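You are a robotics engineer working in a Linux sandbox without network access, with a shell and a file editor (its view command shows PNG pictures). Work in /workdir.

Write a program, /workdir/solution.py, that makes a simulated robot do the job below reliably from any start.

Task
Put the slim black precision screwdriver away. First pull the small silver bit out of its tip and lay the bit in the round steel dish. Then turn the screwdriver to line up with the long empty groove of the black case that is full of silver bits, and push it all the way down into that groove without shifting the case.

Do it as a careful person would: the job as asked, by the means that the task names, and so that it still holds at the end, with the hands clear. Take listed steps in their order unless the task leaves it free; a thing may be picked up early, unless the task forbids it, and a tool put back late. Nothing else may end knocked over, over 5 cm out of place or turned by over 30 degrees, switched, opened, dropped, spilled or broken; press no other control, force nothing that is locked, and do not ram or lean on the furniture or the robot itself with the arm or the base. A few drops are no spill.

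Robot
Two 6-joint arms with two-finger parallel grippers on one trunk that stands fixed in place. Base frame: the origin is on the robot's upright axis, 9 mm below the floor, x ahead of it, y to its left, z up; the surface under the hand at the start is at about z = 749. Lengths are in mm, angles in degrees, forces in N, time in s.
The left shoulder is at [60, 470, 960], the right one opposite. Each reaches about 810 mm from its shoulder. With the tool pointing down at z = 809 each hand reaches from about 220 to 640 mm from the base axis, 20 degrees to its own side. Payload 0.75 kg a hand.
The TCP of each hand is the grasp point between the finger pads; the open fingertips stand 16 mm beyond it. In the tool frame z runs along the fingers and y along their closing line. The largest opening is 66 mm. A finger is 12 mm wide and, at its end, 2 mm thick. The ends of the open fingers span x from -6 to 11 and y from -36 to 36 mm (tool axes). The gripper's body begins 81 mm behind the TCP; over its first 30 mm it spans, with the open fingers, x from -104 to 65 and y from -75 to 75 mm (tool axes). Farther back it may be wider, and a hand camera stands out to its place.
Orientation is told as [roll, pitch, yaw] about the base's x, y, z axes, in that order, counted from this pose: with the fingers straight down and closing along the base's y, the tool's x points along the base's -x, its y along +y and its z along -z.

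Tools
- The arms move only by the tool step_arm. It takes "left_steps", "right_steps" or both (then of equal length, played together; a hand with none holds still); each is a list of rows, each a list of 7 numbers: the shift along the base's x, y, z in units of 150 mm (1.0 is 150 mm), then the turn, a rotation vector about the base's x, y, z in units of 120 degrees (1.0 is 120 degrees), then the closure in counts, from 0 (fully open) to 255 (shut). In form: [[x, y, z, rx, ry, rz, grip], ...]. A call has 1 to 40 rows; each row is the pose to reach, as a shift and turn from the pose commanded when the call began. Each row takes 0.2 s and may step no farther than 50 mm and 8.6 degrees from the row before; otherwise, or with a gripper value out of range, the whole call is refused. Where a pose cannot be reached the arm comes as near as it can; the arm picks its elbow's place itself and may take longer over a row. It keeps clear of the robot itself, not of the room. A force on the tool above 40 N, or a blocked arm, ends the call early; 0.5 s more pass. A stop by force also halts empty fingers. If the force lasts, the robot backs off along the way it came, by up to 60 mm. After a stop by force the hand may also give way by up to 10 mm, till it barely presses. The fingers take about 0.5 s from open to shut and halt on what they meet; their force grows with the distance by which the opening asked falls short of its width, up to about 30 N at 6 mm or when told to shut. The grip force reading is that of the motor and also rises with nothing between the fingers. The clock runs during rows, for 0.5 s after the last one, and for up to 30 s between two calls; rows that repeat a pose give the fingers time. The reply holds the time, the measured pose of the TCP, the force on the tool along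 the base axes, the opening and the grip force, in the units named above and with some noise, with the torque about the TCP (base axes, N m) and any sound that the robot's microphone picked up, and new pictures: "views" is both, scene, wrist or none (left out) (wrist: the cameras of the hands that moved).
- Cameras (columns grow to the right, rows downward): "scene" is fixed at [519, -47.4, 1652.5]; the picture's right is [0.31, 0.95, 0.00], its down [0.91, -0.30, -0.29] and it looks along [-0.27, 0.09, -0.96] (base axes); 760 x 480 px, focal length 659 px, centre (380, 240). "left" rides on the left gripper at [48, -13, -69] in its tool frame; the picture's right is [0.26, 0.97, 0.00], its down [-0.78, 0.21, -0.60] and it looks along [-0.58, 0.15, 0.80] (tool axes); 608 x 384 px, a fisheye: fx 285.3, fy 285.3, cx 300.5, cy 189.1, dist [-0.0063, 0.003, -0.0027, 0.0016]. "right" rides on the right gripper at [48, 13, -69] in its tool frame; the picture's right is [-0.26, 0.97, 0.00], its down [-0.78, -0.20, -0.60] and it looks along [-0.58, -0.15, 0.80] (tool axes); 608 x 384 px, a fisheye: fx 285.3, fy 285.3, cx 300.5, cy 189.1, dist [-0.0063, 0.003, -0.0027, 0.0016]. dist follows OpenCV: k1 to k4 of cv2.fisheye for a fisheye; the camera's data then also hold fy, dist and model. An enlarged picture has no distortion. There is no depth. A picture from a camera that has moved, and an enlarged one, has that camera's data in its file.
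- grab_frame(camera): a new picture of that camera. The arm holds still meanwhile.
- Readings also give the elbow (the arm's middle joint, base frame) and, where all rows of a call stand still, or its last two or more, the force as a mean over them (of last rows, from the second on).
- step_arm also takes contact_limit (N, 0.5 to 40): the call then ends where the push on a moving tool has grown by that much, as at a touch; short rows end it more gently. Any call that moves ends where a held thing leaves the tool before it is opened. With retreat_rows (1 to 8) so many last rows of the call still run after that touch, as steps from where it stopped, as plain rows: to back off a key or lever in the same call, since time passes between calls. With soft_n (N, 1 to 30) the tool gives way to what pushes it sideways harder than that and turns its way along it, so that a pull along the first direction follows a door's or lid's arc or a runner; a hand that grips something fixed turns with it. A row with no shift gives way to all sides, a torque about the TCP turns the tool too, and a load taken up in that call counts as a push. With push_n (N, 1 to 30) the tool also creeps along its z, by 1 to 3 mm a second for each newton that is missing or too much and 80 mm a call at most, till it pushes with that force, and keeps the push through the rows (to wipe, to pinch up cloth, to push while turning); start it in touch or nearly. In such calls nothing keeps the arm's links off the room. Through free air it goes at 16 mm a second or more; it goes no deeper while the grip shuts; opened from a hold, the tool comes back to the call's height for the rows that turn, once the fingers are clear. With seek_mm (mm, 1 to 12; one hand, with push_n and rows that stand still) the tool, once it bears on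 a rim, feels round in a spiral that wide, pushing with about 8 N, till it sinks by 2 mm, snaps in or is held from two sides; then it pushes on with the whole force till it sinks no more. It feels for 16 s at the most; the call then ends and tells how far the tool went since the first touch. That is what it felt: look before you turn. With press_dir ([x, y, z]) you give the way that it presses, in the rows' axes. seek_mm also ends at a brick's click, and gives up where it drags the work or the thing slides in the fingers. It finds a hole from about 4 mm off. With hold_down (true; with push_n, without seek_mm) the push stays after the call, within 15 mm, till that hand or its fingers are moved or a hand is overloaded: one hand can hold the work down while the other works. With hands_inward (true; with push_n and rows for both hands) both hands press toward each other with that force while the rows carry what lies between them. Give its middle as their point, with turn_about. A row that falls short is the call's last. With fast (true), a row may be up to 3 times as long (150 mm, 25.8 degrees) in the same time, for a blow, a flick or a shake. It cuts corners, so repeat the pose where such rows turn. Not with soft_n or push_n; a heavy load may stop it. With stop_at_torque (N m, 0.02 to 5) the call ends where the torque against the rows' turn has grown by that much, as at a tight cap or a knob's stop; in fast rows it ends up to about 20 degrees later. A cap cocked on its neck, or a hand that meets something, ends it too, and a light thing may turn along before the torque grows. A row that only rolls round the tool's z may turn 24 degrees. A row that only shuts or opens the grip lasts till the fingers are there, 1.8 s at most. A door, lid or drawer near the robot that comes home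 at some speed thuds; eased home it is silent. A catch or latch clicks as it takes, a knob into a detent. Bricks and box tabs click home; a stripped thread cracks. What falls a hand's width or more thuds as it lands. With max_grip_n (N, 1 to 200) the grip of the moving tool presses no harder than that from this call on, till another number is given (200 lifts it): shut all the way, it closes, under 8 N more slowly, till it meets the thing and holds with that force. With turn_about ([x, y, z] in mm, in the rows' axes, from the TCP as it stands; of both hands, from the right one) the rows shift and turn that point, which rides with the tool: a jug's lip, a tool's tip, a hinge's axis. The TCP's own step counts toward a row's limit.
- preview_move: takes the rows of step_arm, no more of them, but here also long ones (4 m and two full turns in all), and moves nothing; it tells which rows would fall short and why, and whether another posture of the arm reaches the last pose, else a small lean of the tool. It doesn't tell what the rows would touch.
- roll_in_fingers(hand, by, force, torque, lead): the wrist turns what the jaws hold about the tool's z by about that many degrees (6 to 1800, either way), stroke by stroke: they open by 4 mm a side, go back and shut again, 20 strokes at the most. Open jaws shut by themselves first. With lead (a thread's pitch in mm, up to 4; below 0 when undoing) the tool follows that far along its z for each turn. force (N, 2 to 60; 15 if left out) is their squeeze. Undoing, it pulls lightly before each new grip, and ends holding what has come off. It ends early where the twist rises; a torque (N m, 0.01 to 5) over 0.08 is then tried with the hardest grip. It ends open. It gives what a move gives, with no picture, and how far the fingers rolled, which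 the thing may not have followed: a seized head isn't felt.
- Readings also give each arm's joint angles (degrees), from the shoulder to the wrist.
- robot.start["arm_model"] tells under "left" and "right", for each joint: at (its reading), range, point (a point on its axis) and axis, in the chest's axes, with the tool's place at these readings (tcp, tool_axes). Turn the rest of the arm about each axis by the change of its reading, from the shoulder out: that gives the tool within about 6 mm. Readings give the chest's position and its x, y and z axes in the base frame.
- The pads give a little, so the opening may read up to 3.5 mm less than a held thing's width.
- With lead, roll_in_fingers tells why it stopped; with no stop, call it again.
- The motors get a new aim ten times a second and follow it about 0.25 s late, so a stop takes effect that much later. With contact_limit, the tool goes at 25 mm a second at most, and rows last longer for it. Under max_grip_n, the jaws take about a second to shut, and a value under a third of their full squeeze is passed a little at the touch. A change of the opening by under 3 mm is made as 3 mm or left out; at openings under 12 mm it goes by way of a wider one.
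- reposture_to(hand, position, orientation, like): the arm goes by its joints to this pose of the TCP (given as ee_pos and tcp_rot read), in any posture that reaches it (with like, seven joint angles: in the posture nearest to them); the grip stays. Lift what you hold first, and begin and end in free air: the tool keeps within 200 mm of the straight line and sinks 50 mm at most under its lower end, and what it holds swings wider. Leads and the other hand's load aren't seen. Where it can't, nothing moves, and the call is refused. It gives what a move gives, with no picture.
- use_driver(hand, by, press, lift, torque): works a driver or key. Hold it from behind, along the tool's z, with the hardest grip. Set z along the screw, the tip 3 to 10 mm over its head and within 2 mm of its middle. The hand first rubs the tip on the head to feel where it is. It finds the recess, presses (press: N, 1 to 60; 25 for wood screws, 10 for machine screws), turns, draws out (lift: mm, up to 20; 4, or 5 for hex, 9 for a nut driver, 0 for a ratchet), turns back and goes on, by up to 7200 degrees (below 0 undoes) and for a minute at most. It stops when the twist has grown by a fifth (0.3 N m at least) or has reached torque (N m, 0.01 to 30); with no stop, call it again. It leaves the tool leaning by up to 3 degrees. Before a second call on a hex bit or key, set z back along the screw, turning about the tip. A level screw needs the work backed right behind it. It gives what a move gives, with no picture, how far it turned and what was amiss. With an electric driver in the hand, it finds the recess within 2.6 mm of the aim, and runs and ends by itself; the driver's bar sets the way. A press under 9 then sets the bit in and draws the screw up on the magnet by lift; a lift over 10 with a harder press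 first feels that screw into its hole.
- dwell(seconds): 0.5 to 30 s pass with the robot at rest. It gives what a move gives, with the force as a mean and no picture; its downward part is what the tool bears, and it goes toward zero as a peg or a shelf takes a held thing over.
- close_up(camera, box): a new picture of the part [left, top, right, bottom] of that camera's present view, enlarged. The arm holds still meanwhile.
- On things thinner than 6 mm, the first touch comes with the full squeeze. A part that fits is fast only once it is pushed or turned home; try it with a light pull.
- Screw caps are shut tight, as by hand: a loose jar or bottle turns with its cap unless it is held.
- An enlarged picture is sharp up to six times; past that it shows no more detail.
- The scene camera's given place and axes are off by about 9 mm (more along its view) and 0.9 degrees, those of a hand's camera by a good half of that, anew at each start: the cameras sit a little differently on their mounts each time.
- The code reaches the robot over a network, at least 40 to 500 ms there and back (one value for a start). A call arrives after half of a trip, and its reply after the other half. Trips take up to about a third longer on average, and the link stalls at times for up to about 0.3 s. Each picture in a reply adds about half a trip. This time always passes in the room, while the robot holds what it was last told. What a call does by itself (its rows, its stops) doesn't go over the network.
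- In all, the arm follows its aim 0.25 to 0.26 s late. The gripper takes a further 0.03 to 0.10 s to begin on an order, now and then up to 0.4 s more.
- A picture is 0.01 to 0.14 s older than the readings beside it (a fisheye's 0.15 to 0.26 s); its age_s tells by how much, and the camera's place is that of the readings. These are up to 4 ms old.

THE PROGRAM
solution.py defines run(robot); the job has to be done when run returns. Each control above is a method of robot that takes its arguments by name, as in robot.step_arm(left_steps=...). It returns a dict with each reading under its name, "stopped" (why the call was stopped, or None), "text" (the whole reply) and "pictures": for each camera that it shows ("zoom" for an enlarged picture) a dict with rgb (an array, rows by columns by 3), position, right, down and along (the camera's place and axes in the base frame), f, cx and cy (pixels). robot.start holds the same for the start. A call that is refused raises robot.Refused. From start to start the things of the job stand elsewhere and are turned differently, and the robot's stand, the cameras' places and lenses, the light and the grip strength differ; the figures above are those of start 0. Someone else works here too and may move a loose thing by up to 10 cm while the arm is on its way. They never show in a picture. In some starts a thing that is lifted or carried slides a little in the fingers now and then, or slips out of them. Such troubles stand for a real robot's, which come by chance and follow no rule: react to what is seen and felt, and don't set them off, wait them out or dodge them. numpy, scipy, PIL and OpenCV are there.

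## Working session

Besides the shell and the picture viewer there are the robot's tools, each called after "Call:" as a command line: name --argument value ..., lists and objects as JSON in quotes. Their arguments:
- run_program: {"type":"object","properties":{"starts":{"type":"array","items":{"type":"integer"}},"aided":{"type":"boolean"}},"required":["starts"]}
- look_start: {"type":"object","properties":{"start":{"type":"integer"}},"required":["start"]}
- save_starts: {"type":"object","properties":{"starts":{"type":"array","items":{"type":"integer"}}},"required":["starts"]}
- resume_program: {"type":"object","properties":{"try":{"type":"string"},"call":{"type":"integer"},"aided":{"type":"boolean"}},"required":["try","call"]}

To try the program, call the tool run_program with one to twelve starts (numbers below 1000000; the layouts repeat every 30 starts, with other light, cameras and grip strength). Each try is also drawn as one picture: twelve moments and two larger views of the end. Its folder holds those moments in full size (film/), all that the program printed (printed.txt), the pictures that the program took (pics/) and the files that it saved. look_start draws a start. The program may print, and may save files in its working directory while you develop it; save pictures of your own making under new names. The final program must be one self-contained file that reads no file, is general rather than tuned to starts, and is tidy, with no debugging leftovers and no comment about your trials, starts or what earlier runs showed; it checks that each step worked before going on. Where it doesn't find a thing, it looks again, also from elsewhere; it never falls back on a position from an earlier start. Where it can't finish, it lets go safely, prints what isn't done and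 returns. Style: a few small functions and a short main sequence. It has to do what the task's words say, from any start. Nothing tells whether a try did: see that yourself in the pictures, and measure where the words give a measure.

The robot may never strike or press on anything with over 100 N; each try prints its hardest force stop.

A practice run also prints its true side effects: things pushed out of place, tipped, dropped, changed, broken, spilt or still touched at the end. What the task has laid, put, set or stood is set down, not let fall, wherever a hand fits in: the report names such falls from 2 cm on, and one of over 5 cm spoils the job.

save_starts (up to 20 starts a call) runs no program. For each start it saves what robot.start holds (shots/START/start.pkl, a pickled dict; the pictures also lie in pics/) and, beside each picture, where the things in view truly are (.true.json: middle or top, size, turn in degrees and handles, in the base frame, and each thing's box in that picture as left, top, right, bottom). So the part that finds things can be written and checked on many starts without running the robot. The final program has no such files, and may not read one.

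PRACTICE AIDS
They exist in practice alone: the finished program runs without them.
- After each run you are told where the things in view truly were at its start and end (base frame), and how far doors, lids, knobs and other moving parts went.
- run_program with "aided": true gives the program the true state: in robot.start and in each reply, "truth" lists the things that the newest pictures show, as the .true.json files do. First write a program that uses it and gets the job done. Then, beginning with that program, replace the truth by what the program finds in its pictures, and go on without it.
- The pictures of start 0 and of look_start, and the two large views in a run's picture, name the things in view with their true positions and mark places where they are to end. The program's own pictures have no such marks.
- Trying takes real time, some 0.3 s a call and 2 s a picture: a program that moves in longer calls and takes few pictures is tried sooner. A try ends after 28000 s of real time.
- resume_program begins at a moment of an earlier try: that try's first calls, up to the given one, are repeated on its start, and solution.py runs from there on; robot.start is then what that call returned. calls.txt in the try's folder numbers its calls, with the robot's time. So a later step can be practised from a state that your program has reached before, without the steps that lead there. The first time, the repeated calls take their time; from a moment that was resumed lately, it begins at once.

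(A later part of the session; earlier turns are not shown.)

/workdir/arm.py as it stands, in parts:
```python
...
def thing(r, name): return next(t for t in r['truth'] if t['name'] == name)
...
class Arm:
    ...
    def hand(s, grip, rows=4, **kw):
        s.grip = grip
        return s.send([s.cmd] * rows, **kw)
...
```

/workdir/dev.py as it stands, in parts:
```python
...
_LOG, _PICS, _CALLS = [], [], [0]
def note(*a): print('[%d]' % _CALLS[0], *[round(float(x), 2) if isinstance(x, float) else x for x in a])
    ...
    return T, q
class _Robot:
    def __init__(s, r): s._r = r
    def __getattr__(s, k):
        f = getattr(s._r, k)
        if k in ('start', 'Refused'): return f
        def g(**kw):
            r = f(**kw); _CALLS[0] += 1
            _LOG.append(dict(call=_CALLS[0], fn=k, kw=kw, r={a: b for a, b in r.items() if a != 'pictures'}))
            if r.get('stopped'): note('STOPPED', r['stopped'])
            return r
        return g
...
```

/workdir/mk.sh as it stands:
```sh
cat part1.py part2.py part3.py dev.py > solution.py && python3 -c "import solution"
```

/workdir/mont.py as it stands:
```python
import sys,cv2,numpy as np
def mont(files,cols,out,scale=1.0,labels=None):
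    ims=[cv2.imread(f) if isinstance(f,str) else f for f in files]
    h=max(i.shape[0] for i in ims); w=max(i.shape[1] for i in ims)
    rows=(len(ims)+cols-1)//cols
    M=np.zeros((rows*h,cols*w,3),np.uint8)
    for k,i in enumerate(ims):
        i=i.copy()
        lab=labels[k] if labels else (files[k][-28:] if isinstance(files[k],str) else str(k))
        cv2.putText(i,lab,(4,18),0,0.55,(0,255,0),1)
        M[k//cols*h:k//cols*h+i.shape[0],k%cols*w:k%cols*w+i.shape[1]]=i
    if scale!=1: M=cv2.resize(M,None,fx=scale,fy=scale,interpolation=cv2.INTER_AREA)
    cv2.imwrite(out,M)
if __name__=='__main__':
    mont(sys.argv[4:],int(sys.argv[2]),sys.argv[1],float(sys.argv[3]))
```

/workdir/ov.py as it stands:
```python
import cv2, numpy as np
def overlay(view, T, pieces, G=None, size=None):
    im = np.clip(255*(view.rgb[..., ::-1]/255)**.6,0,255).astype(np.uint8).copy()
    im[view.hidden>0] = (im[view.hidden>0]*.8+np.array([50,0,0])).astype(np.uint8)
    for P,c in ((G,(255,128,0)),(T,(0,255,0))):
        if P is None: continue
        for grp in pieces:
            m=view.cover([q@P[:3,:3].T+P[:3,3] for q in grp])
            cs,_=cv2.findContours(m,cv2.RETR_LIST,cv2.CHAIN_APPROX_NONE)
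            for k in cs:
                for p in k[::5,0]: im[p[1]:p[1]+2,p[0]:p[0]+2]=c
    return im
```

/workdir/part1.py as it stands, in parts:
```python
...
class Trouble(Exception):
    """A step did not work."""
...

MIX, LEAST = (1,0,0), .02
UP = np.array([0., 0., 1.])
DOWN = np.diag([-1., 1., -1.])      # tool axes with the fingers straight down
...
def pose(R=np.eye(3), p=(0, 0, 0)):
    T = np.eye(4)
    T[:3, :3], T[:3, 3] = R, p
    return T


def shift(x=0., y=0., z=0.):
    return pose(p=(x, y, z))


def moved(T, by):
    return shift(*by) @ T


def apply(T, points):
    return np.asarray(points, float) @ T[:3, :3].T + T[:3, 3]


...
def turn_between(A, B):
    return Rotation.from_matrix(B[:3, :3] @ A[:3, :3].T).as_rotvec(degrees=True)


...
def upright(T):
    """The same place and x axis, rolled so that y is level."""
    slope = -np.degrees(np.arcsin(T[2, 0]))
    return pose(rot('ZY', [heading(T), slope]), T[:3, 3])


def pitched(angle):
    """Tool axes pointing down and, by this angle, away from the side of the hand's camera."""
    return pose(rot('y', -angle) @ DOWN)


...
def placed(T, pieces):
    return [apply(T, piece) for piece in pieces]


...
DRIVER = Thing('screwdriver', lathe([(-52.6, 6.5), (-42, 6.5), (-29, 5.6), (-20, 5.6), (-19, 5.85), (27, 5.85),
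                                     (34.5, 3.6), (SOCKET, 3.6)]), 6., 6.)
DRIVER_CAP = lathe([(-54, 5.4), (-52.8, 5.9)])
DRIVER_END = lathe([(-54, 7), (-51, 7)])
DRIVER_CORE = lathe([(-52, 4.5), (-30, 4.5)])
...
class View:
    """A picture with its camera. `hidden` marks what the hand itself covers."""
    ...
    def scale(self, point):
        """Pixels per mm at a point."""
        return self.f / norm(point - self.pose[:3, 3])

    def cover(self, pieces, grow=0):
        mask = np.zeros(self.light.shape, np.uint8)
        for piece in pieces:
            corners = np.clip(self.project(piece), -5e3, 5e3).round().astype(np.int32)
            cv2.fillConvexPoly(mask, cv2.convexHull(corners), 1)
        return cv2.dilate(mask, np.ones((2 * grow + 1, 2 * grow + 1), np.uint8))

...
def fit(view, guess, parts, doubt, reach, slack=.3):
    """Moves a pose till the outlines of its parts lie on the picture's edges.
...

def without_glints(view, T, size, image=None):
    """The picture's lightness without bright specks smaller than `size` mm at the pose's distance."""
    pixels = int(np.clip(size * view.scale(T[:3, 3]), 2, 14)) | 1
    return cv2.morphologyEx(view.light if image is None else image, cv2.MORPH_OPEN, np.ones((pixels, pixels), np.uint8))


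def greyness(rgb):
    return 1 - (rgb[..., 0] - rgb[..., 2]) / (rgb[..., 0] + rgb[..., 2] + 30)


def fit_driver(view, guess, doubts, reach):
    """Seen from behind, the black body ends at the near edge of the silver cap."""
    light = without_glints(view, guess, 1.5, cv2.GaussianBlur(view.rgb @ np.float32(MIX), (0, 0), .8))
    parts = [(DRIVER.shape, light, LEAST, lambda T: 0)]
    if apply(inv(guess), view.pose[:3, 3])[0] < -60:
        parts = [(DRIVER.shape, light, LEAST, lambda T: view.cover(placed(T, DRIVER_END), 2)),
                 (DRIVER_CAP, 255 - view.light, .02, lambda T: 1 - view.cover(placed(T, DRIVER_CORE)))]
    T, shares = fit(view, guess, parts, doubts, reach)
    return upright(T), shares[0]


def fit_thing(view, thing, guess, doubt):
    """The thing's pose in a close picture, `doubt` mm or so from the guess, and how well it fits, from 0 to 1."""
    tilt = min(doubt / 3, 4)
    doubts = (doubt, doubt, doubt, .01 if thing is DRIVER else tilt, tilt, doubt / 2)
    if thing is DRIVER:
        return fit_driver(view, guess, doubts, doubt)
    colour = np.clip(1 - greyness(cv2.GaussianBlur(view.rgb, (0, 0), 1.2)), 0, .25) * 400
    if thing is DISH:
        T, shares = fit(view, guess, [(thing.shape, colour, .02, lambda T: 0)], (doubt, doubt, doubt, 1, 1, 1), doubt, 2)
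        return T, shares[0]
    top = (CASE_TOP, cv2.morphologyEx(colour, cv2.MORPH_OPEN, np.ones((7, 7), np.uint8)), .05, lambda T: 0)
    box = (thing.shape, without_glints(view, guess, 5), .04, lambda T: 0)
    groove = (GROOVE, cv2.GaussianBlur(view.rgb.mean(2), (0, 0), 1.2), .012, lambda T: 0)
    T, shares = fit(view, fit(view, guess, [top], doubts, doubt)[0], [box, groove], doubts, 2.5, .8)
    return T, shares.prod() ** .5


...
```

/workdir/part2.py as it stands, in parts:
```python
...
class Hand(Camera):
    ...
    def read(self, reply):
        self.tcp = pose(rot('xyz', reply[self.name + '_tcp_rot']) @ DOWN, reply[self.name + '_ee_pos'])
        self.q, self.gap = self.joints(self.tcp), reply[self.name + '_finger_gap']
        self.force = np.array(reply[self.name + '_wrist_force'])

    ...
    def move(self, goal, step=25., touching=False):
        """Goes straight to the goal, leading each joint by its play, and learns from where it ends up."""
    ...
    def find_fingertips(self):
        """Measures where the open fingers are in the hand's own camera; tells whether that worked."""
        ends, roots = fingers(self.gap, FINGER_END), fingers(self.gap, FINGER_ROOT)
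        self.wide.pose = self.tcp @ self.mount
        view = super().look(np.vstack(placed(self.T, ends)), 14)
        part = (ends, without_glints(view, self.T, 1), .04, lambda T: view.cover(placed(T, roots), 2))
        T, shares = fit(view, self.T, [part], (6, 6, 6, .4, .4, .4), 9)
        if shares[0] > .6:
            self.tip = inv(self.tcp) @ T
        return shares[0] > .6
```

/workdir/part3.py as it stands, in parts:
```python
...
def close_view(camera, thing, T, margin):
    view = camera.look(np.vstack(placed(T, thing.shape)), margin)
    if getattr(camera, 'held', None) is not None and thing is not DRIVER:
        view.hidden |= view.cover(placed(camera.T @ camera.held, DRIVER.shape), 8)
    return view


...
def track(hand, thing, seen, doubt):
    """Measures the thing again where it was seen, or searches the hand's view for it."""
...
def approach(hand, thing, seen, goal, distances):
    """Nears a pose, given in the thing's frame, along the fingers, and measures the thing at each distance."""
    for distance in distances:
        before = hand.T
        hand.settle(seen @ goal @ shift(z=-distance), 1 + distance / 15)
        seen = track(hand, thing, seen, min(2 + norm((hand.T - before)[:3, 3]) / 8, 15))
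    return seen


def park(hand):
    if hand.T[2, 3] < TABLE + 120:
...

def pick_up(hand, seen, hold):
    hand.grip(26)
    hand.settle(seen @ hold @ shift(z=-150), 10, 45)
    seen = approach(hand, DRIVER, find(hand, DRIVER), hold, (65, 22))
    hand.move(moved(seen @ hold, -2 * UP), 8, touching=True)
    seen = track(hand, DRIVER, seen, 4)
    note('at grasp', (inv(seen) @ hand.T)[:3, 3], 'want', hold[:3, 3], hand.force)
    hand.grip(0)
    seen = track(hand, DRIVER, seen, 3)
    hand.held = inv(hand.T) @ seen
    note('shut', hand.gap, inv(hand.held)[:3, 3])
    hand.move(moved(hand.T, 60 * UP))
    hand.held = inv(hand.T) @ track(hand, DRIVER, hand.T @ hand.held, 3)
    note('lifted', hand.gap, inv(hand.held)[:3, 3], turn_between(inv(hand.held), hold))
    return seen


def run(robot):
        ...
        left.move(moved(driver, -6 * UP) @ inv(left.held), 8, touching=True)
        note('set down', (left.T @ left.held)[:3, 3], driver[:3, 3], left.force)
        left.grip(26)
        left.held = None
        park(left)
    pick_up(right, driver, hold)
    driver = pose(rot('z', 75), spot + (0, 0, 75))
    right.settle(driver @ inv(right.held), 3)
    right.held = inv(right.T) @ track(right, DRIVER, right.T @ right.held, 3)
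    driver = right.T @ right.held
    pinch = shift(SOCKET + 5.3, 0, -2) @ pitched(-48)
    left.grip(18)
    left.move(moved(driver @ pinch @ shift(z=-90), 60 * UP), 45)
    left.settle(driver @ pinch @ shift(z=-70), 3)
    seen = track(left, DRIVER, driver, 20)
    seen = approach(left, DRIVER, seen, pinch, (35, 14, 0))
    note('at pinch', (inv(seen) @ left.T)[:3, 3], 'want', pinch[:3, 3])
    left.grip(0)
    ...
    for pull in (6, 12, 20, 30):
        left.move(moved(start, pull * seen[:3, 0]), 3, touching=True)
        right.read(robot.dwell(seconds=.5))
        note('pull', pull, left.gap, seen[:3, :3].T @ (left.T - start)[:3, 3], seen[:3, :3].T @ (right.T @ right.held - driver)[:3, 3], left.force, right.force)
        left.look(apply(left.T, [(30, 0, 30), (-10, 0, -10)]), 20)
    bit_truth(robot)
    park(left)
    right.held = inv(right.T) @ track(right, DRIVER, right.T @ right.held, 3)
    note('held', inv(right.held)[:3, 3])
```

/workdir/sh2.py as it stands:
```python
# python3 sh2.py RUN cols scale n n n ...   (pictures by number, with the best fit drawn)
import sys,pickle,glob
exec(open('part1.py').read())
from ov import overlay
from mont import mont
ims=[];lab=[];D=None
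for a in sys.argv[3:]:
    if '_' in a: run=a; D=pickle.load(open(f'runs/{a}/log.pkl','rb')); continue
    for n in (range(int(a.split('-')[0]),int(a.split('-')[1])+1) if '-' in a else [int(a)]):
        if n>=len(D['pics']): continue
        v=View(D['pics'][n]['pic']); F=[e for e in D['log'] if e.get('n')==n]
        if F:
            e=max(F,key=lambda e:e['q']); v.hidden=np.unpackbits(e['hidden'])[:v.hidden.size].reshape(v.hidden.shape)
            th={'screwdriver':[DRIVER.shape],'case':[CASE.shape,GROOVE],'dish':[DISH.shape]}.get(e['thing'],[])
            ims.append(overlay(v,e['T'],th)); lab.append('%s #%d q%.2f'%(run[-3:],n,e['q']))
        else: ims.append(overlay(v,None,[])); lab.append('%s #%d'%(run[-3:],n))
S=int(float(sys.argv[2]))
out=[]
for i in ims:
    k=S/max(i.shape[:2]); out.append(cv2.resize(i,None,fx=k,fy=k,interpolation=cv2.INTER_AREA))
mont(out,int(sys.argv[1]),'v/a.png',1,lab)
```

```bash
cd /workdir && python3 - <<'EOF'
s=open('part1.py').read()
s=s.replace("MIX, LEAST = (1,0,0), .02\n","")
old=s[s.index("def fit_driver"):s.index("def fit_thing(")]
new='''def fit_driver(view, guess, doubts, reach):
    """Seen from behind, the black body ends at the near edge of the silver cap."""
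    grey = cv2.GaussianBlur(view.rgb @ np.float32([.6, 0, .4]), (0, 0), .8)
    body = without_glints(grey, 1.5 * view.scale(guess[:3, 3]))
    if apply(inv(guess), view.pose[:3, 3])[0] > -60:
        T, shares = fit(view, guess, [(DRIVER.shape, body, .015, lambda T: 0)], doubts, reach)
        return upright(T), shares[0]
    parts = [(DRIVER.shape, body, .015, lambda T: view.cover(placed(T, DRIVER_END), 2)),
             (DRIVER_CAP, 255 - grey, .015, lambda T: 1 - view.cover(placed(T, DRIVER_CORE)))]
    T = fit(view, guess, parts, doubts, reach)[0]
    tries = [fit(view, T @ shift(x), parts, doubts, 2) for x in (-8, -4, 0, 4, 8)]
    T, shares = max(tries, key=lambda result: result[1] @ (.8, .2))
    return upright(T), shares @ (.8, .2)


'''
s=s.replace(old,new)
old=s[s.index("def without_glints"):s.index("def greyness")]
s=s.replace(old,'''def without_glints(image, size):
    """The picture without bright specks narrower than so many pixels."""
    size = int(np.clip(size, 2, 14)) | 1
    return cv2.morphologyEx(image, cv2.MORPH_OPEN, np.ones((size, size), np.uint8))


''')
s=s.replace("cv2.morphologyEx(colour, cv2.MORPH_OPEN, np.ones((7, 7), np.uint8)), .05,","without_glints(colour, 7), .035,")
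s=s.replace("without_glints(view, guess, 5), .04","without_glints(view.light, 5 * view.scale(guess[:3, 3])), .025").replace("1.2), .012,","1.2), .008,").replace("(thing.shape, colour, .02,","(thing.shape, colour, .015,")
open('part1.py','w').write(s)
s=open('part2.py').read()
s=s.replace("without_glints(view, self.T, 1), .04","without_glints(view.light, 5), .03")
open('part2.py','w').write(s)
s=open('part3.py').read()
s=s.replace('''def pick_up(''','''def measure_hold(hand):
    guess = hand.T @ hand.held
    T, quality = fit_driver(close_view(hand, DRIVER, guess, 12), guess, (6, .8, 2, .01, 4, 1), 3)
    if quality > .5:
        hand.held = inv(hand.T) @ T
    note('held q', quality, hand.gap, inv(hand.held)[:3, 3], turn_between(pitched(25), inv(hand.held)))


def pick_up(''')
old=s[s.index("    seen = track(hand, DRIVER, seen, 3)\n    hand.held"):s.index("    return seen\n\n\ndef run")]
s=s.replace(old,'''    hand.held = inv(hold)
    measure_hold(hand)
    hand.move(moved(hand.T, 60 * UP))
    measure_hold(hand)
''')
s=s.replace("    right.held = inv(right.T) @ track(right, DRIVER, right.T @ right.held, 3)\n","    measure_hold(right)\n").replace("    note('held', inv(right.held)[:3, 3])\n","")
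open('part3.py','w').write(s)
s=open('dev.py').read()
s=s.replace("class _Robot:",'''_fit_driver = fit_driver
def fit_driver(view, guess, doubts, reach):
    T, q = _fit_driver(view, guess, doubts, reach)
    if doubts[0] != doubts[1]: _LOG.append(dict(n=view.n, hidden=np.packbits(view.hidden), thing='screwdriver', guess=guess, doubt=doubts, T=T, q=q)); print('   #%d in hand' % view.n)
    return T, q
class _Robot:''')
open('dev.py','w').write(s)
EOF
sh mk.sh
```

```text
(no output)
```

Call:
run_program --starts '[1]' --aided true

```text
start 1: the program ran to its end; ended at 51 s after 32 calls; force stops 0; side effects: driver was not pressed home; picture: runs/010_start1/film.png
truly, at the start (base frame, mm): precision screwdriver middle [478.0, 7.0, 744.0], turned 3.0 degrees; steel parts dish middle [342.0, 250.0, 752.0], turned 93.0 degrees; bit case groove top [380.0, -135.0, 744.0], turned 163.0 degrees; nut socket bit middle [385.0, -191.0, 758.0], turned 163.0 degrees; nut socket bit middle [399.0, -195.0, 758.0], turned 163.0 degrees; thick hex bit middle [388.0, -181.0, 758.0], turned 163.0 degrees; nut socket bit middle [413.0, -199.0, 758.0], turned 163.0 degrees; thick hex bit middle [402.0, -185.0, 758.0], turned 163.0 degrees; thin hex bit middle [391.0, -170.0, 758.0], turned 163.0 degrees; thin hex bit middle [405.0, -174.0, 758.0], turned 163.0 degrees; nut socket bit middle [427.0, -204.0, 758.0], turned 163.0 degrees; flat-tip bit middle [394.0, -160.0, 758.0], turned 163.0 degrees; thick hex bit middle [416.0, -189.0, 758.0], turned 163.0 degrees; nut socket bit middle [401.0, -139.0, 758.0], turned 163.0 degrees; pointed bit middle [398.0, -149.0, 758.0], turned 163.0 degrees; nut socket bit middle [415.0, -143.0, 758.0], turned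 163.0 degrees
truly, at the end (base frame, mm): precision screwdriver middle [475.0, -8.0, 744.0], turned 147.0 degrees; steel parts dish middle [342.0, 250.0, 752.0], turned 93.0 degrees; bit case groove top [380.0, -135.0, 744.0], turned 163.0 degrees; cross-head bit middle [530.0, 0.0, 743.0], turned 147.0 degrees; pointed bit middle [427.0, -101.0, 758.0], turned 163.0 degrees; pointed bit middle [441.0, -106.0, 758.0], turned 163.0 degrees; pointed bit middle [414.0, -97.0, 758.0], turned 163.0 degrees; pointed bit middle [455.0, -110.0, 758.0], turned 163.0 degrees; pointed bit middle [469.0, -114.0, 758.0], turned 163.0 degrees; flat-tip bit middle [424.0, -112.0, 758.0], turned 163.0 degrees; flat-tip bit middle [438.0, -116.0, 758.0], turned 163.0 degrees; flat-tip bit middle [452.0, -120.0, 758.0], turned 163.0 degrees; thin hex bit middle [421.0, -122.0, 758.0], turned 163.0 degrees; thin hex bit middle [435.0, -126.0, 758.0], turned 163.0 degrees; thin hex bit middle [407.0, -118.0, 758.0], turned 163.0 degrees; thin hex bit middle [449.0, -131.0, 758.0], turned 163.0 degrees
   #4 screw d15 q1.00 [451.5   8.8 771.3] [-14.5  -1.7  25.3] [-0.1  4.1  2.1]
   #4 screw d15 q0.57 [458.1   9.3 755.4] [-7.9 -1.2  9.4] [-0.   0.4  1.6]
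   #6 case d15 q0.61 [ 397.  -141.9  738. ] [ 1.5 -5.4 -2. ] [0.8 1.7 1.9]
   #6 case d15 q0.99 [ 397.7 -142.1  736.4] [ 2.2 -5.6 -3.6] [0.4 0.5 1.9]
   #8 dish d15 q1.00 [329.2 251.8 754. ] [-7.8 -6.2 14. ] [ 0.2  0.4 -0.1]
[9] spot [340.   22.5 740. ]
[11] True [-3.5  3.4 25.9] 547.67
[15] True [ 3.7  0.5 16.7] 559.04
   #13 screw d15 q0.82 [479.9   5.4 751.8] [-7.1 -0.6  5.8] [-0.1  1.1  0.6]
   #13 screw d15 q0.50 [495.9   5.3 737.9] [ 8.9 -0.7 -8.1] [-0.2  2.2  1. ]
   #14 screw d14 q0.89 [478.1   5.8 748.8] [-1.8  0.4 -3. ] [-0.1  0.6  0.2]
   #15 screw d8 q0.83 [478.4   7.7 746.5] [ 0.3  1.9 -2.3] [ 0.1 -0.8  0.2]
   #16 screw d4 q0.85 [478.3   8.3 746.1] [-0.1  0.6 -0.4] [ 0.  -0.3 -0.1]
[29] at grasp [-7.6  0.  -4.3] want [-8.   0.  -3.9] [-16.8 -23.8   6.3]
   #17 in hand
[31] held q 0.8 11.3 [-7.3  0.7 -2. ] [ 0.2 -2.2  0.9]
[32] STOPPED stopped in row 5 (right hand): the held thing left the tool; the commanded pose is now the measured one
Traceback (most recent call last):
  File "solution.py", line 637, in run
    try: _run(_Robot(robot))
         ~~~~^^^^^^^^^^^^^^^
  File "solution.py", line 575, in run
    pick_up(right, driver, hold)
    ~~~~~~~^^^^^^^^^^^^^^^^^^^^^
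  File "solution.py", line 549, in pick_up
    hand.move(moved(hand.T, 60 * UP))
    ~~~~~~~~~^^^^^^^^^^^^^^^^^^^^^^^^
  File "solution.py", line 438, in move
    raise Trouble(f'the {self.name} arm was stopped: {stopped}')
<run_path>.Trouble: the right arm was stopped: stopped in row 5 (right hand): the held thing left the tool; the commanded pose is now the measured one
```

```bash
cd /workdir && cat > lg.py <<'EOF'
import sys,pickle,numpy as np
np.set_printoptions(precision=1,suppress=True,linewidth=170)
D=pickle.load(open(f'runs/{sys.argv[1]}/log.pkl','rb')); a,b=int(sys.argv[2]),int(sys.argv[3])
for e in D['log']:
    if 'call' in e and a<=e['call']<=b and 'left_ee_pos' in e['r']:
        r=e['r']; S=[s for s in('left','right') if s+'_steps' in e['kw']] or ['left','right']
        for s in S: print(e['call'],s[0],r['time_s'],len(e['kw'].get(s+'_steps',[])),np.array(e['kw'].get(s+'_steps',[[0]*7])[-1][:3])*150,r[s+'_ee_pos'],r[s+'_tcp_rot'],'F',r[s+'_wrist_force'],r[s+'_finger_gap'],r[s+'_grip_force'],[l for l in r['text'].split('\n') if 'sound' in l or 'hear' in l])
EOF
python3 lg.py 010_start1 25 33; ls runs/010_start1/film; python3 - <<'EOF'
import pickle
D=pickle.load(open('/workdir/runs/010_start1/log.pkl','rb'))
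print([e for e in D['log'] if 'call' in e][-1]['r']['text'][:900])
EOF
```

```text
26 r 43.6 4 [ 18.3   1.3 -42.1] [458.1, 2.6, 781.2] [0.2, -23.6, 5.4] F [-15.7, -20.3, 5.2] 26.0 0.1 []
28 r 45.9 6 [  9.1   3.3 -23.4] [467.3, 6.5, 758.6] [0.3, -24.2, 6.4] F [-16.8, -23.8, 6.3] 26.0 0.2 []
30 r 48.1 6 [ 0.3  3.5 14.4] [467.3, 7.4, 759.0] [0.4, -24.2, 6.6] F [5.4, 7.8, -0.5] 11.3 32.9 []
32 r 50.4 5 [ 1.   2.9 78.6] [466.8, 8.4, 820.1] [0.6, -24.0, 6.9] F [-4.6, -5.3, 0.1] 0.0 26.3 []
00_0s.png
01_6s.png
02_6s.png
03_8s.png
04_10s.png
05_10s.png
06_23s.png
07_28s.png
08_35s.png
09_40s.png
10_46s.png
11_51s.png
time_s: 50.4
left_ee_pos: [236.4, 507.2, 976.9]
left_tcp_rot: [-1.4, -1.5, 0.4]
left_wrist_force: [-1.7, -0.4, 0.7]
left_mean force: [5.49, -1.17, -7.4]
left_wrist_torque: [0.02, 0.19, -0.01]
left_finger_gap: 65.9
left_grip_force: 0.0
left_joint angles: [-13.8, -33.6, 0.0, 136.4, 1.7, 76.1, -13.8]
left_elbow: [-52.9, 442.0, 1242.9]
right_ee_pos: [466.8, 8.4, 820.1]
right_tcp_rot: [0.6, -24.0, 6.9]
right_wrist_force: [-4.6, -5.3, 0.1]
right_mean force: [-2.11, -2.74, -8.67]
right_wrist_torque: [-0.11, -0.01, -0.03]
right_finger_gap: 0.0
right_grip_force: 26.3
right_joint angles: [55.0, 55.2, 0.0, 50.2, -20.0, 59.2, 55.9]
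right_elbow: [220.9, -239.8, 1082.0]
right joints allow a turn about the tool's z of: [120.0, -230.0]
chest position: [-0.0, 0.0, 960.0]
chest axes: [[1.0, 0.0, 0.0], [0.0, 1.0, 0.0], [0.0, 0.0, 1.0]]
stopped in row 5 (right hand): the held thing left the tool; the comman
```

View /workdir/runs/010_start1/film.png

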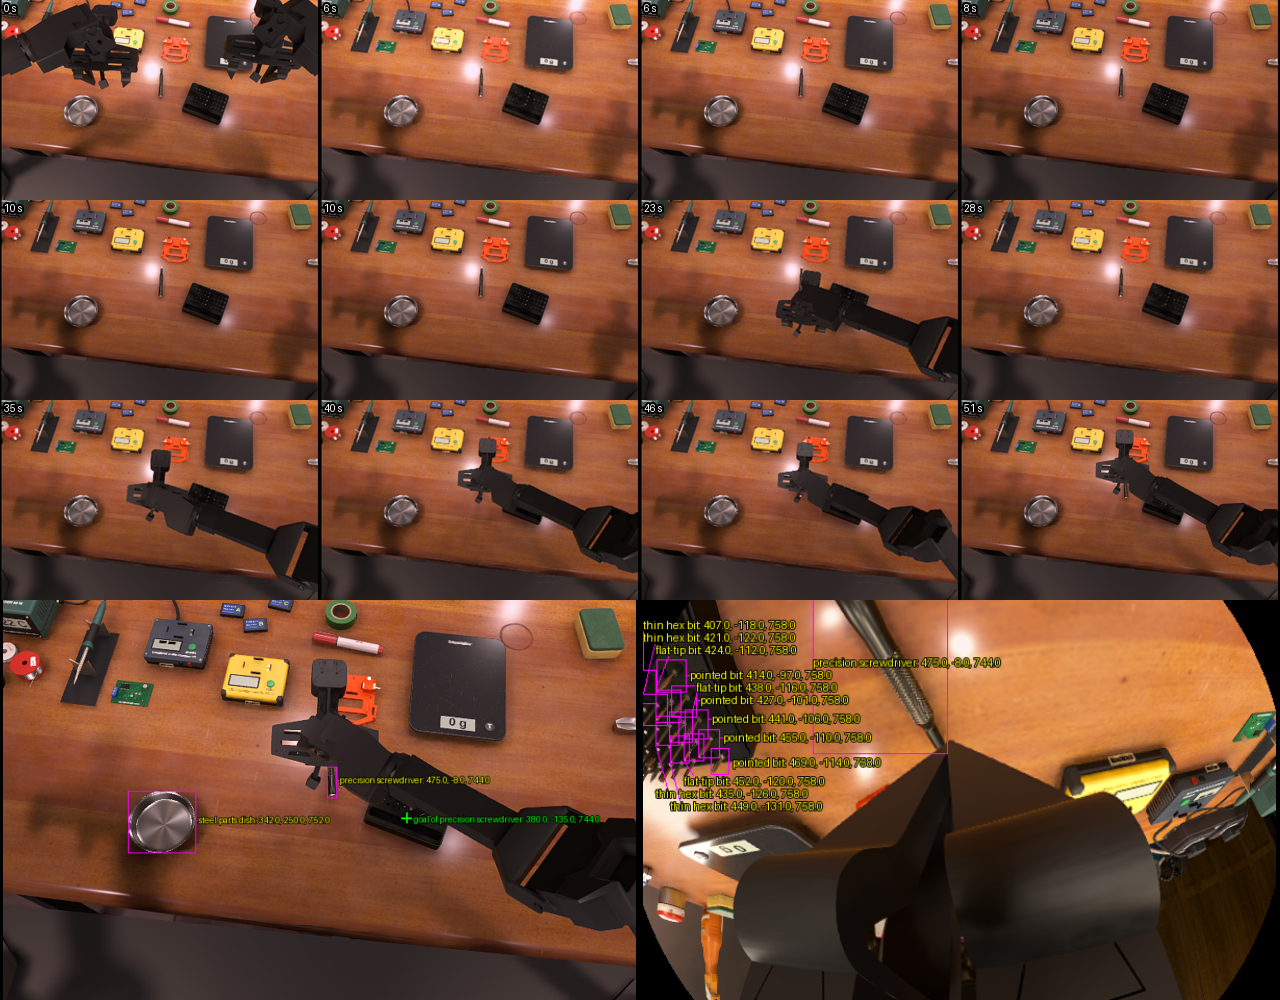

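```bash
cd /workdir && cat > x1.py <<'EOF'
def run(robot):
    def go(rows, **k):
        r = robot.step_arm(right_steps=rows, **k)
        note(r['time_s'], r['right_ee_pos'], r['right_tcp_rot'], r['right_wrist_force'], r['right_finger_gap'], r['right_grip_force'])
        return r
    def pic():
        r = robot.close_up(camera='right', box=[200, 10, 400, 240]); View(r['pictures']['zoom'])
        note([(t['centre'], t['foot_top_z']) for t in r.get('truth', []) if 'precision' in t['name']])
    go([[0, 0, 0, 0, 0, 0, 255]] * 6); pic()
    go([[0, 0, 0, 0, 0, 0, 255]] * 15)
    for dz in (15, 10, 5, 5, 10, 20):
        go([[0, 0, dz / 150 * k / 4, 0, 0, 0, 255] for k in (1, 2, 3, 4)]); pic()
EOF
cat part1.py part2.py part3.py x1.py dev.py > solution.py
```

```text
(no output)
```

Call:
resume_program --try "010_start1" --call 29 --aided true

```text
start 1: the program ran to its end; ended at 62 s after 15 calls; force stops 0; side effects: none; picture: runs/011_start1/film.png
truly, at the start (base frame, mm): precision screwdriver middle [478.0, 7.0, 744.0], turned 3.0 degrees; steel parts dish middle [342.0, 250.0, 752.0], turned 93.0 degrees; bit case groove top [380.0, -135.0, 744.0], turned 163.0 degrees; nut socket bit middle [385.0, -191.0, 758.0], turned 163.0 degrees; nut socket bit middle [399.0, -195.0, 758.0], turned 163.0 degrees; thick hex bit middle [388.0, -181.0, 758.0], turned 163.0 degrees; nut socket bit middle [413.0, -199.0, 758.0], turned 163.0 degrees; thick hex bit middle [402.0, -185.0, 758.0], turned 163.0 degrees; thin hex bit middle [391.0, -170.0, 758.0], turned 163.0 degrees; thin hex bit middle [405.0, -174.0, 758.0], turned 163.0 degrees; nut socket bit middle [427.0, -204.0, 758.0], turned 163.0 degrees; flat-tip bit middle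 [394.0, -160.0, 758.0], turned 163.0 degrees; thick hex bit middle [416.0, -189.0, 758.0], turned 163.0 degrees; nut socket bit middle [401.0, -139.0, 758.0], turned 163.0 degrees; pointed bit middle [398.0, -149.0, 758.0], turned 163.0 degrees; nut socket bit middle [415.0, -143.0, 758.0], turned 163.0 degrees
truly, at the end (base frame, mm): precision screwdriver middle [473.0, 1.0, 744.0], turned 6.0 degrees; steel parts dish middle [342.0, 250.0, 752.0], turned 93.0 degrees; bit case groove top [380.0, -135.0, 744.0], turned 163.0 degrees; pointed bit middle [427.0, -101.0, 758.0], turned 163.0 degrees; pointed bit middle [441.0, -106.0, 758.0], turned 163.0 degrees; pointed bit middle [414.0, -97.0, 758.0], turned 163.0 degrees; pointed bit middle [455.0, -110.0, 758.0], turned 163.0 degrees; pointed bit middle [469.0, -114.0, 758.0], turned 163.0 degrees; flat-tip bit middle [424.0, -112.0, 758.0], turned 163.0 degrees; flat-tip bit middle [438.0, -116.0, 758.0], turned 163.0 degrees; flat-tip bit middle [452.0, -120.0, 758.0], turned 163.0 degrees; thin hex bit middle [421.0, -122.0, 758.0], turned 163.0 degrees; thin hex bit middle [435.0, -126.0, 758.0], turned 163.0 degrees; thin hex bit middle [407.0, -118.0, 758.0], turned 163.0 degrees; thin hex bit middle [449.0, -131.0, 758.0], turned 163.0 degrees; thin hex bit middle [463.0, -135.0, 758.0], turned 163.0 degrees
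[1] 48.1 [468.0, 6.4, 758.8] [0.4, -24.3, 6.3] [-11.6, -14.7, 5.3] 11.3 33.0
[2] [([479.0, 7.0, 744.0], [737.0, 751.0])]
[3] 51.9 [468.0, 6.4, 758.8] [0.4, -24.3, 6.3] [-11.0, -14.4, 6.1] 11.3 33.3
[4] 53.4 [467.4, 4.4, 758.6] [-0.4, -24.0, 6.9] [-2.1, -2.8, -3.2] 11.3 32.7
[5] [([478.0, 5.0, 744.0], [736.0, 751.0])]
[6] 55.0 [465.3, 1.9, 758.8] [-1.1, -23.3, 7.0] [9.3, 12.8, -8.1] 11.3 33.4
[7] [([476.0, 2.0, 744.0], [736.0, 751.0])]
[8] 56.6 [464.6, 0.4, 759.1] [-1.5, -22.9, 7.1] [2.3, 2.1, -8.4] 11.3 32.7
[9] [([475.0, 1.0, 744.0], [736.0, 752.0])]
[10] 58.2 [463.7, -0.3, 761.7] [-1.8, -22.6, 7.2] [1.8, 1.8, -9.6] 11.3 33.1
[11] [([474.0, 0.0, 747.0], [739.0, 755.0])]
[12] STOPPED stopped in row 4 (right hand): the held thing left the tool; the commanded pose is now the measured one
[12] 60.4 [464.0, 0.7, 773.1] [-1.6, -22.6, 7.1] [2.3, 4.7, -0.7] 0.0 25.5
[13] [([473.0, 1.0, 744.0], [736.0, 751.0])]
[14] 62.0 [460.9, -4.2, 771.8] [-3.2, -21.4, 7.8] [0.4, 0.7, -8.4] 0.0 25.7
[15] [([473.0, 1.0, 744.0], [736.0, 751.0])]
```

```bash
cd /workdir && python3 - <<'EOF'
s=open('part3.py').read()
s=s.replace("def pick_up(hand, seen, hold):\n","""def pick_up(hand, seen, hold):
    for _ in range(3):
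        try:
            return pick_once(hand, seen, hold)
        except Trouble as trouble:
            note(trouble)
            hand.held = None
    raise Trouble('no pick')


def pick_once(hand, seen, hold):
""")
open('part3.py','w').write(s)
EOF
sh mk.sh
```

```text
(no output)
```

Call:
run_program --starts '[1,3]' --aided true

```text
start 1: the program ran to its end; ended at 86 s after 59 calls; force stops 0; side effects: driver is still touched; picture: runs/012_start1/film.png
truly, at the start (base frame, mm): precision screwdriver middle [478.0, 7.0, 744.0], turned 3.0 degrees; steel parts dish middle [342.0, 250.0, 752.0], turned 93.0 degrees; bit case groove top [380.0, -135.0, 744.0], turned 163.0 degrees; nut socket bit middle [385.0, -191.0, 758.0], turned 163.0 degrees; nut socket bit middle [399.0, -195.0, 758.0], turned 163.0 degrees; thick hex bit middle [388.0, -181.0, 758.0], turned 163.0 degrees; nut socket bit middle [413.0, -199.0, 758.0], turned 163.0 degrees; thick hex bit middle [402.0, -185.0, 758.0], turned 163.0 degrees; thin hex bit middle [391.0, -170.0, 758.0], turned 163.0 degrees; thin hex bit middle [405.0, -174.0, 758.0], turned 163.0 degrees; nut socket bit middle [427.0, -204.0, 758.0], turned 163.0 degrees; flat-tip bit middle [394.0, -160.0, 758.0], turned 163.0 degrees; thick hex bit middle [416.0, -189.0, 758.0], turned 163.0 degrees; nut socket bit middle [401.0, -139.0, 758.0], turned 163.0 degrees; pointed bit middle [398.0, -149.0, 758.0], turned 163.0 degrees; nut socket bit middle [415.0, -143.0, 758.0], turned 163.0 degrees
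truly, at the end (base frame, mm): precision screwdriver middle [344.0, 23.0, 813.0], turned 164.0 degrees; steel parts dish middle [342.0, 250.0, 752.0], turned 93.0 degrees; bit case groove top [380.0, -135.0, 744.0], turned 163.0 degrees; cross-head bit middle [363.0, 76.0, 815.0], turned 164.0 degrees; pointed bit middle [414.0, -97.0, 758.0], turned 163.0 degrees; pointed bit middle [427.0, -101.0, 758.0], turned 163.0 degrees; thin hex bit middle [407.0, -118.0, 758.0], turned 163.0 degrees; flat-tip bit middle [424.0, -112.0, 758.0], turned 163.0 degrees; thick hex bit middle [404.0, -128.0, 758.0], turned 163.0 degrees; pointed bit middle [441.0, -106.0, 758.0], turned 163.0 degrees; thin hex bit middle [421.0, -122.0, 758.0], turned 163.0 degrees; flat-tip bit middle [438.0, -116.0, 758.0], turned 163.0 degrees; nut socket bit middle [401.0, -139.0, 758.0], turned 163.0 degrees; thick hex bit middle [418.0, -133.0, 758.0], turned 163.0 degrees; pointed bit middle [455.0, -110.0, 758.0], turned 163.0 degrees; thin hex bit middle [435.0, -126.0, 758.0], turned 163.0 degrees
 0.2  0.4 -0.1]
[9] spot [340.   22.5 740. ]
[11] True [-3.5  3.5 26. ] 547.78
[15] True [ 3.9  0.4 17. ] 559.07
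   #13 screw d15 q0.80 [479.9   5.6 751.8] [-8.6 -0.4  5.8] [-0.1  1.   0.6]
   #13 screw d15 q0.50 [495.2   5.5 738.9] [ 6.7 -0.5 -7.1] [-0.2  2.4  0.9]
   #14 screw d13 q0.89 [478.2   5.8 748.8] [-1.7  0.2 -3. ] [-0.1  0.6  0.2]
   #15 screw d8 q0.85 [478.6   7.7 746.2] [ 0.4  1.9 -2.7] [ 0.1 -0.9  0.3]
   #16 screw d4 q0.86 [478.3   8.2 746.1] [-0.3  0.5 -0.1] [ 0.  -0.1 -0.1]
[29] at grasp [-6.8 -0.7 -4.6] want [-8.   0.  -3.9] [-16.6 -23.2   6.3]
   #17 in hand
[31] held q 0.81 11.3 [-6.7  0.1 -2.4] [-0.3 -1.8  0.5]
[32] STOPPED stopped in row 5 (right hand): the held thing left the tool; the commanded pose is now the measured one
[32] the right arm was stopped: stopped in row 5 (right hand): the held thing left the tool; the commanded pose is now the measured one
   #19 screw d15 q0.84 [472.9  11.8 752.9] [-8.1 -0.2  6.9] [-0.1  1.2  0.2]
   #19 screw d15 q0.51 [488.5  12.  738.9] [ 7.5  0.  -7.1] [-0.2  2.2  0.7]
   #20 screw d13 q0.89 [472.1  12.7 749. ] [-0.8  1.  -3.9] [-0.   0.3  0.2]
   #21 screw d8 q0.83 [471.6  14.5 747.4] [-0.5  1.8 -1.6] [ 0.1 -0.6  0. ]
   #22 screw d4 q0.87 [471.5  15.4 746.3] [-0.1  0.8 -1.1] [ 0.  -0.4  0.1]
[44] at grasp [-8.1 -1.7 -4.8] want [-8.   0.  -3.9] [-16.3 -23.6   7.7]
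   #23 in hand
[46] held q 0.8 11.3 [-7.1  0.2 -2.6] [-0.6 -2.6  0.3]
   #24 in hand
[48] held q 0.95 11.3 [-5.9 -0.4 -4.3] [-0.8 -1.  -0.1]
   #25 in hand
[51] held q 0.99 11.3 [-6.4 -0.4 -4.6] [-0.9 -0.2 -0.2]
   #26 screw d20 q0.19 [344.3  29.3 822.3] [3.6 7.3 8. ] [-0.1  0.   3.9]
   #28 screw d15 q0.37 [336.4  31.6 776.3] [ 5.4 12.1 30.3] [ 4.3 -1.7 -2.9]
   #28 screw d15 q0.36 [320.2  -6.1 721.7] [-10.8 -25.6 -24.3] [-1.3  0.5  2.3]
   #29 screw d15 q0.31 [581.5 133.3 734.4] [ 10.5   1.3 -11.6] [-0.4  0.  -3.2]
   #29 screw d15 q0.31 [581.5 133.5 734.3] [ 10.5   1.5 -11.7] [ 0.9 -0.1  3. ]
   #30 screw d15 q0.24 [584.8 197.2 738.3] [ 6.3  5.2 -7.7] [-0.5  0.1  0.6]
   #30 screw d15 q0.15 [583.8 198.8 745.4] [ 5.3  6.8 -0.6] [ 1.  -0.2  0.9]
Traceback (most recent call last):
  File "solution.py", line 647, in run
    try: _run(_Robot(robot))
         ~~~~^^^^^^^^^^^^^^^
  File "solution.py", line 594, in run
    seen = track(left, DRIVER, driver, 20)
  File "solution.py", line 504, in track
    raise Trouble(f'the {hand.name} hand lost sight of the {thing.name}')
<run_path>.Trouble: the left hand lost sight of the screwdriver

start 3: the program ran to its end; ended at 103 s after 70 calls; force stops 2, the hardest at 40 N; side effects: none; picture: runs/012_start3/film.png
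truly, at the start (base frame, mm): precision screwdriver middle [503.0, 31.0, 736.0], turned 8.0 degrees; steel parts dish middle [357.0, 233.0, 745.0], turned -21.0 degrees; bit case groove top [416.0, -119.0, 737.0], turned 168.0 degrees; nut socket bit middle [426.0, -174.0, 751.0], turned 168.0 degrees; thick hex bit middle [428.0, -163.0, 751.0], turned 168.0 degrees; thin hex bit middle [431.0, -153.0, 751.0], turned 168.0 degrees; nut socket bit middle [440.0, -177.0, 751.0], turned 168.0 degrees; nut socket bit middle [438.0, -121.0, 751.0], turned 168.0 degrees; pointed bit middle [435.0, -131.0, 751.0], turned 168.0 degrees; thick hex bit middle [443.0, -166.0, 751.0], turned 168.0 degrees; nut socket bit middle [454.0, -180.0, 751.0], turned 168.0 degrees; nut socket bit middle [452.0, -124.0, 751.0], turned 168.0 degrees; thick hex bit middle [440.0, -110.0, 751.0], turned 168.0 degrees; thick hex bit middle [457.0, -170.0, 751.0], turned 168.0 degrees; thin hex bit middle [459.0, -159.0, 751.0], turned 168.0 degrees; nut socket bit middle [469.0, -183.0, 751.0], turned 168.0 degrees
truly, at the end (base frame, mm): precision screwdriver middle [332.0, 2.0, 736.0], turned -7.0 degrees; steel parts dish middle [357.0, 233.0, 745.0], turned -21.0 degrees; bit case groove top [416.0, -119.0, 737.0], turned 168.0 degrees; cross-head bit middle [387.0, -5.0, 736.0], turned -7.0 degrees; pointed bit middle [447.0, -78.0, 751.0], turned 168.0 degrees; thin hex bit middle [442.0, -99.0, 751.0], turned 168.0 degrees; pointed bit middle [461.0, -81.0, 751.0], turned 168.0 degrees; thick hex bit middle [440.0, -110.0, 751.0], turned 168.0 degrees; flat-tip bit middle [459.0, -92.0, 751.0], turned 168.0 degrees; nut socket bit middle [438.0, -121.0, 751.0], turned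 168.0 degrees; thin hex bit middle [456.0, -103.0, 751.0], turned 168.0 degrees; pointed bit middle [435.0, -131.0, 751.0], turned 168.0 degrees; thick hex bit middle [454.0, -113.0, 751.0], turned 168.0 degrees; pointed bit middle [475.0, -84.0, 751.0], turned 168.0 degrees; flat-tip bit middle [473.0, -95.0, 751.0], turned 168.0 degrees; nut socket bit middle [452.0, -124.0, 751.0], turned 168.0 degrees
0.2  0.3]
   #16 screw d8 q0.74 [508.   38.2 732.9] [ 3.8  0.6 -1. ] [ 0.2 -0.9  0.2]
   #17 screw d4 q0.72 [509.2  38.5 732.8] [ 1.3  0.4 -0.1] [ 0.1 -0.7 -0. ]
[31] at grasp [-10.7  -0.   -4.8] want [-8.   0.  -3.9] [-18.4  21.4   6.5]
   #18 in hand
[33] held q 0.72 11.4 [-10.2   0.1  -4.4] [-0.2  0.7 -0.3]
   #19 in hand
[35] held q 0.92 11.4 [-8.6  0.1 -6.2] [-0.2 -0.1 -0.3]
[39] set down [339.1   9.6 736.5] [337.   12.  732.8] [-7.3 18.4 17.1]
   #21 screw d15 q0.33 [315.5   1.6 724.9] [ 11.5  -1.4 -21.1] [ 1.7  8.8 -1.4]
   #21 screw d15 q0.88 [318.    0.4 719.9] [ 14.   -2.6 -26.1] [0.5 3.1 0.9]
   #22 screw d13 q0.73 [325.6  -3.4 719.3] [ 7.6 -3.8 -0.6] [-0.2 -1.4  0.2]
   #23 screw d8 q0.61 [328.2  -4.3 721.6] [ 2.6 -0.8  2.3] [0.1 0.7 0. ]
[52] the right hand lost sight of the screwdriver
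   #26 screw d15 q0.32 [305.1   3.2 738.1] [ 2.6  0.2 -7.9] [ 2.2 11.8 -0.7]
   #26 screw d15 q0.90 [317.5   0.5 719.5] [ 15.   -2.5 -26.5] [0.6 3.8 0.9]
   #27 screw d13 q0.73 [321.6  -1.8 723.8] [ 4.1 -2.3  4.4] [ 0.1  0.5 -0.4]
   #28 screw d7 q0.71 [328.   -4.  721.2] [ 6.4 -2.3 -2.6] [-0.5 -2.8  0.6]
[61] STOPPED stopped in row 6 (right hand): the force on the tool passed its limit at 40 N (the readings are from after the stop); the commanded pose is now the measured one
[61] the right arm was stopped: stopped in row 6 (right hand): the force on the tool passed its limit at 40 N (the readings are from after the stop); the commanded pose is now the measured one
   #30 screw d15 q0.33 [314.4   2.3 739.7] [ 8.9 -2.2 -6.3] [ 0.7  3.4 -3.4]
   #30 screw d15 q0.90 [317.9   2.3 719.7] [ 12.4  -2.2 -26.3] [ 0.6  3.7 -0. ]
   #31 screw d13 q0.77 [321.9  -0.4 723.7] [ 3.9 -2.7  4. ] [ 0.1  0.7 -0.4]
   #32 screw d7 q0.70 [329.2  -2.4 721.5] [ 7.3 -2.  -2.2] [-0.6 -3.4  0.6]
[70] STOPPED stopped in row 6 (right hand): the force on the tool passed its limit at 40 N (the readings are from after the stop); the commanded pose is now the measured one
[70] the right arm was stopped: stopped in row 6 (right hand): the force on the tool passed its limit at 40 N (the readings are from after the stop); the commanded pose is now the measured one
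Traceback (most recent call last):
  File "solution.py", line 647, in run
    try: _run(_Robot(robot))
         ~~~~^^^^^^^^^^^^^^^
  File "solution.py", line 585, in run
    pick_up(right, driver, hold)
    ~~~~~~~^^^^^^^^^^^^^^^^^^^^^
  File "solution.py", line 546, in pick_up
    raise Trouble('no pick')
<run_path>.Trouble: no pick
```

```bash
cd /workdir && python3 sh2.py 4 440 012_start1 25 26 27 012_start3 17 21 22 23 28 && python3 lg.py 012_start3 36 62 | cut -c1-170; head -c 1500 runs/012_start3/printed.txt
```

```text
36 l 53.8 10 [-174.9  -23.9  -50.9] [319.3, 11.6, 769.1] [-0.6, -25.6, -0.2] F [7.3, -19.7, -8.7] 11.4 33.3 []
37 l 55.0 3 [ -3.1  13.7 -29.7] [316.2, 18.0, 760.8] [0.1, -25.2, -0.4] F [0.3, -2.3, 4.2] 11.4 32.8 []
38 l 56.2 3 [  5.9 -14.2  29.3] [317.3, 15.4, 765.3] [-0.3, -25.1, -0.7] F [-1.0, 0.7, -7.9] 11.4 33.3 []
39 l 58.1 6 [ -3.9   7.1 -49.6] [319.3, 13.9, 746.9] [-1.0, -25.8, -0.2] F [-7.3, 18.4, 17.1] 11.4 33.3 []
40 l 59.9 6 [ 2.6 -3.9 18.9] [319.4, 11.4, 747.3] [-1.7, -26.1, -0.1] F [4.5, -15.0, -2.5] 25.5 0.1 []
41 l 62.0 7 [-51.1   1.1 108.2] [272.3, 11.6, 849.2] [-2.3, -26.5, 0.0] F [5.5, -18.4, -5.8] 25.5 0.0 []
42 l 65.4 14 [-29.6 505.6 101.2] [240.1, 511.5, 965.6] [-2.0, -0.1, 0.0] F [-8.9, -2.8, -7.3] 25.5 0.0 []
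43 r 67.2 6 [-1.1  0.4 -5.1] [243.4, -510.7, 970.3] [1.1, -1.6, 0.0] F [0.2, 1.3, 1.4] 25.8 0.2 []
44 r 71.2 17 [  7.2 525.9 -99.1] [251.3, 10.0, 863.0] [-0.5, -25.7, 1.3] F [-3.4, -18.8, 0.9] 25.8 0.0 []
45 r 72.4 3 [ 9.8  3.2 33.5] [258.1, 11.4, 875.1] [-0.7, -25.3, 0.4] F [-0.4, 0.3, -9.2] 25.8 0.2 []
48 r 76.3 7 [  21.1   -6.7 -106.3] [279.1, 6.4, 793.6] [0.1, -21.7, -9.4] F [-6.2, -17.0, 3.8] 25.8 0.0 []
50 r 78.2 4 [ 24.5  -6.7 -42.4] [302.2, 1.1, 751.9] [-0.2, -23.6, -9.0] F [-4.8, -12.2, 5.3] 25.8 0.1 []
53 r 82.0 6 [-2.   2.4  9. ] [302.4, 2.0, 752.0] [0.0, -23.6, -9.1] F [1.1, 1.8, -1.9] 25.8 0.1 []
54 r 83.8 6 [-46.1  13.  140.9] [256.5, 11.9, 876.9] [-0.2, -24.8, 0.5] F [0.8, 0.1, -9.0] 25.8 0.0 []
57 r 87.7 6 [  26.6   -8.4 -108.4] [282.9, 5.3, 792.0] [0.3, -21.3, -9.5] F [-4.3, -14.2, 4.1] 25.8 0.0 []
59 r 89.5 4 [ 19.7  -4.  -35.1] [300.4, 3.0, 756.2] [0.4, -21.0, -9.8] F [-6.9, -16.8, 5.6] 25.8 0.0 []
61 r 91.7 6 [ 13.1  -5.1 -26.5] [306.1, 4.4, 747.0] [0.1, -23.3, -8.2] F [-1.0, -0.4, 3.1] 25.5 0.2 []
62 r 93.5 6 [0. 0. 0.] [306.1, 4.4, 747.0] [0.1, -23.3, -8.2] F [-1.6, -1.0, 3.3] 25.5 0.1 []
   #4 screw d15 q0.99 [491.7  32.7 756.4] [-7.3 -0.3 10.4] [-0.5  3.2 -2.4]
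   #4 screw d15 q0.61 [493.8  33.3 748.9] [-5.2  0.3  2.9] [-0.   0.2 -3. ]
   #6 case d15 q0.58 [ 450.7 -122.3  726.1] [  7.2  -5.3 -13.9] [ 0.7  1.2 -2.3]
   #6 case d15 q0.97 [ 451.4 -122.5  724.5] [  7.9  -5.5 -15.5] [ 0.5  0.  -2.3]
   #8 dish d15 q1.00 [355.2 236.3 733.6] [ 0.2  0.8 -6.4] [ 0.1  0.1 -0. ]
[9] spot [337.  12. 740.]
[11] True [-2.9 -3.9 20. ] 554.87
[15] False [ 0.  0. 16.] 592.72
   #13 screw d15 q0.38 [591.  183.5 725.6] [ 27.5  18.5 -20.4] [-0.2 -0.   3.5]
   #13 screw d15 q0.30 [576.2 176.2 737.1] [12.7 11.2 -8.9] [-5.4 -0.1 -7.1]
   #14 screw d15 q0.85 [497.9  38.  733. ] [ 10.9   2.  -13. ] [-1.   5.4  0.9]
   #14 screw d15 q0.42 [499.8  39.1 720.8] [ 12.8   3.1 -25.2] [ 0.6 -3.1  1.5]
   #15 screw d14 q0.80 [504.1  37.6 733.9] [ 6.2 -0.5  0.9] [ 0.  -0.2  0.3]
   #16 screw d8 q0.74 [508.   38.2 732.9] [ 3.8  0.6 -1. ] [ 0.2 -0.9  0.2]
   #17 screw d4 q0.72 [509.2  38.5 732.8] [ 1.3  0.4 -0.1] [ 0.1 -0.7 -0. ]
[31] at grasp [-10.7  -0.   -4.8] want [-8.   0.  -3.9] [-18.4  21.4   6.5]
   #18 in hand
[33] held q 0.72 11.4 [-10.2   0.1  -4.4] [-0.2  0.7 -0.3]
   #19 in hand
[35] held q 0.92 11.4 [-8.6  0.1 -6.2] [-0.2 -0.1 -0.3]
[39] set down [339.1   9.6 736.5] [337.   12.  732.8] [-7.3 18.4 17.1]
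   #21 screw d15 q0.33 [315.5   1.6 724.9] [ 11.5  -1.4 -21.1] [ 1.7  8.8 -1.4]
   #21 screw d15 q0.88 [318.    0.4 719.9] [ 14.   -2.6 -26.1] [0.5 3.1 0.9]
   #22 screw d13 q0.73 [
```

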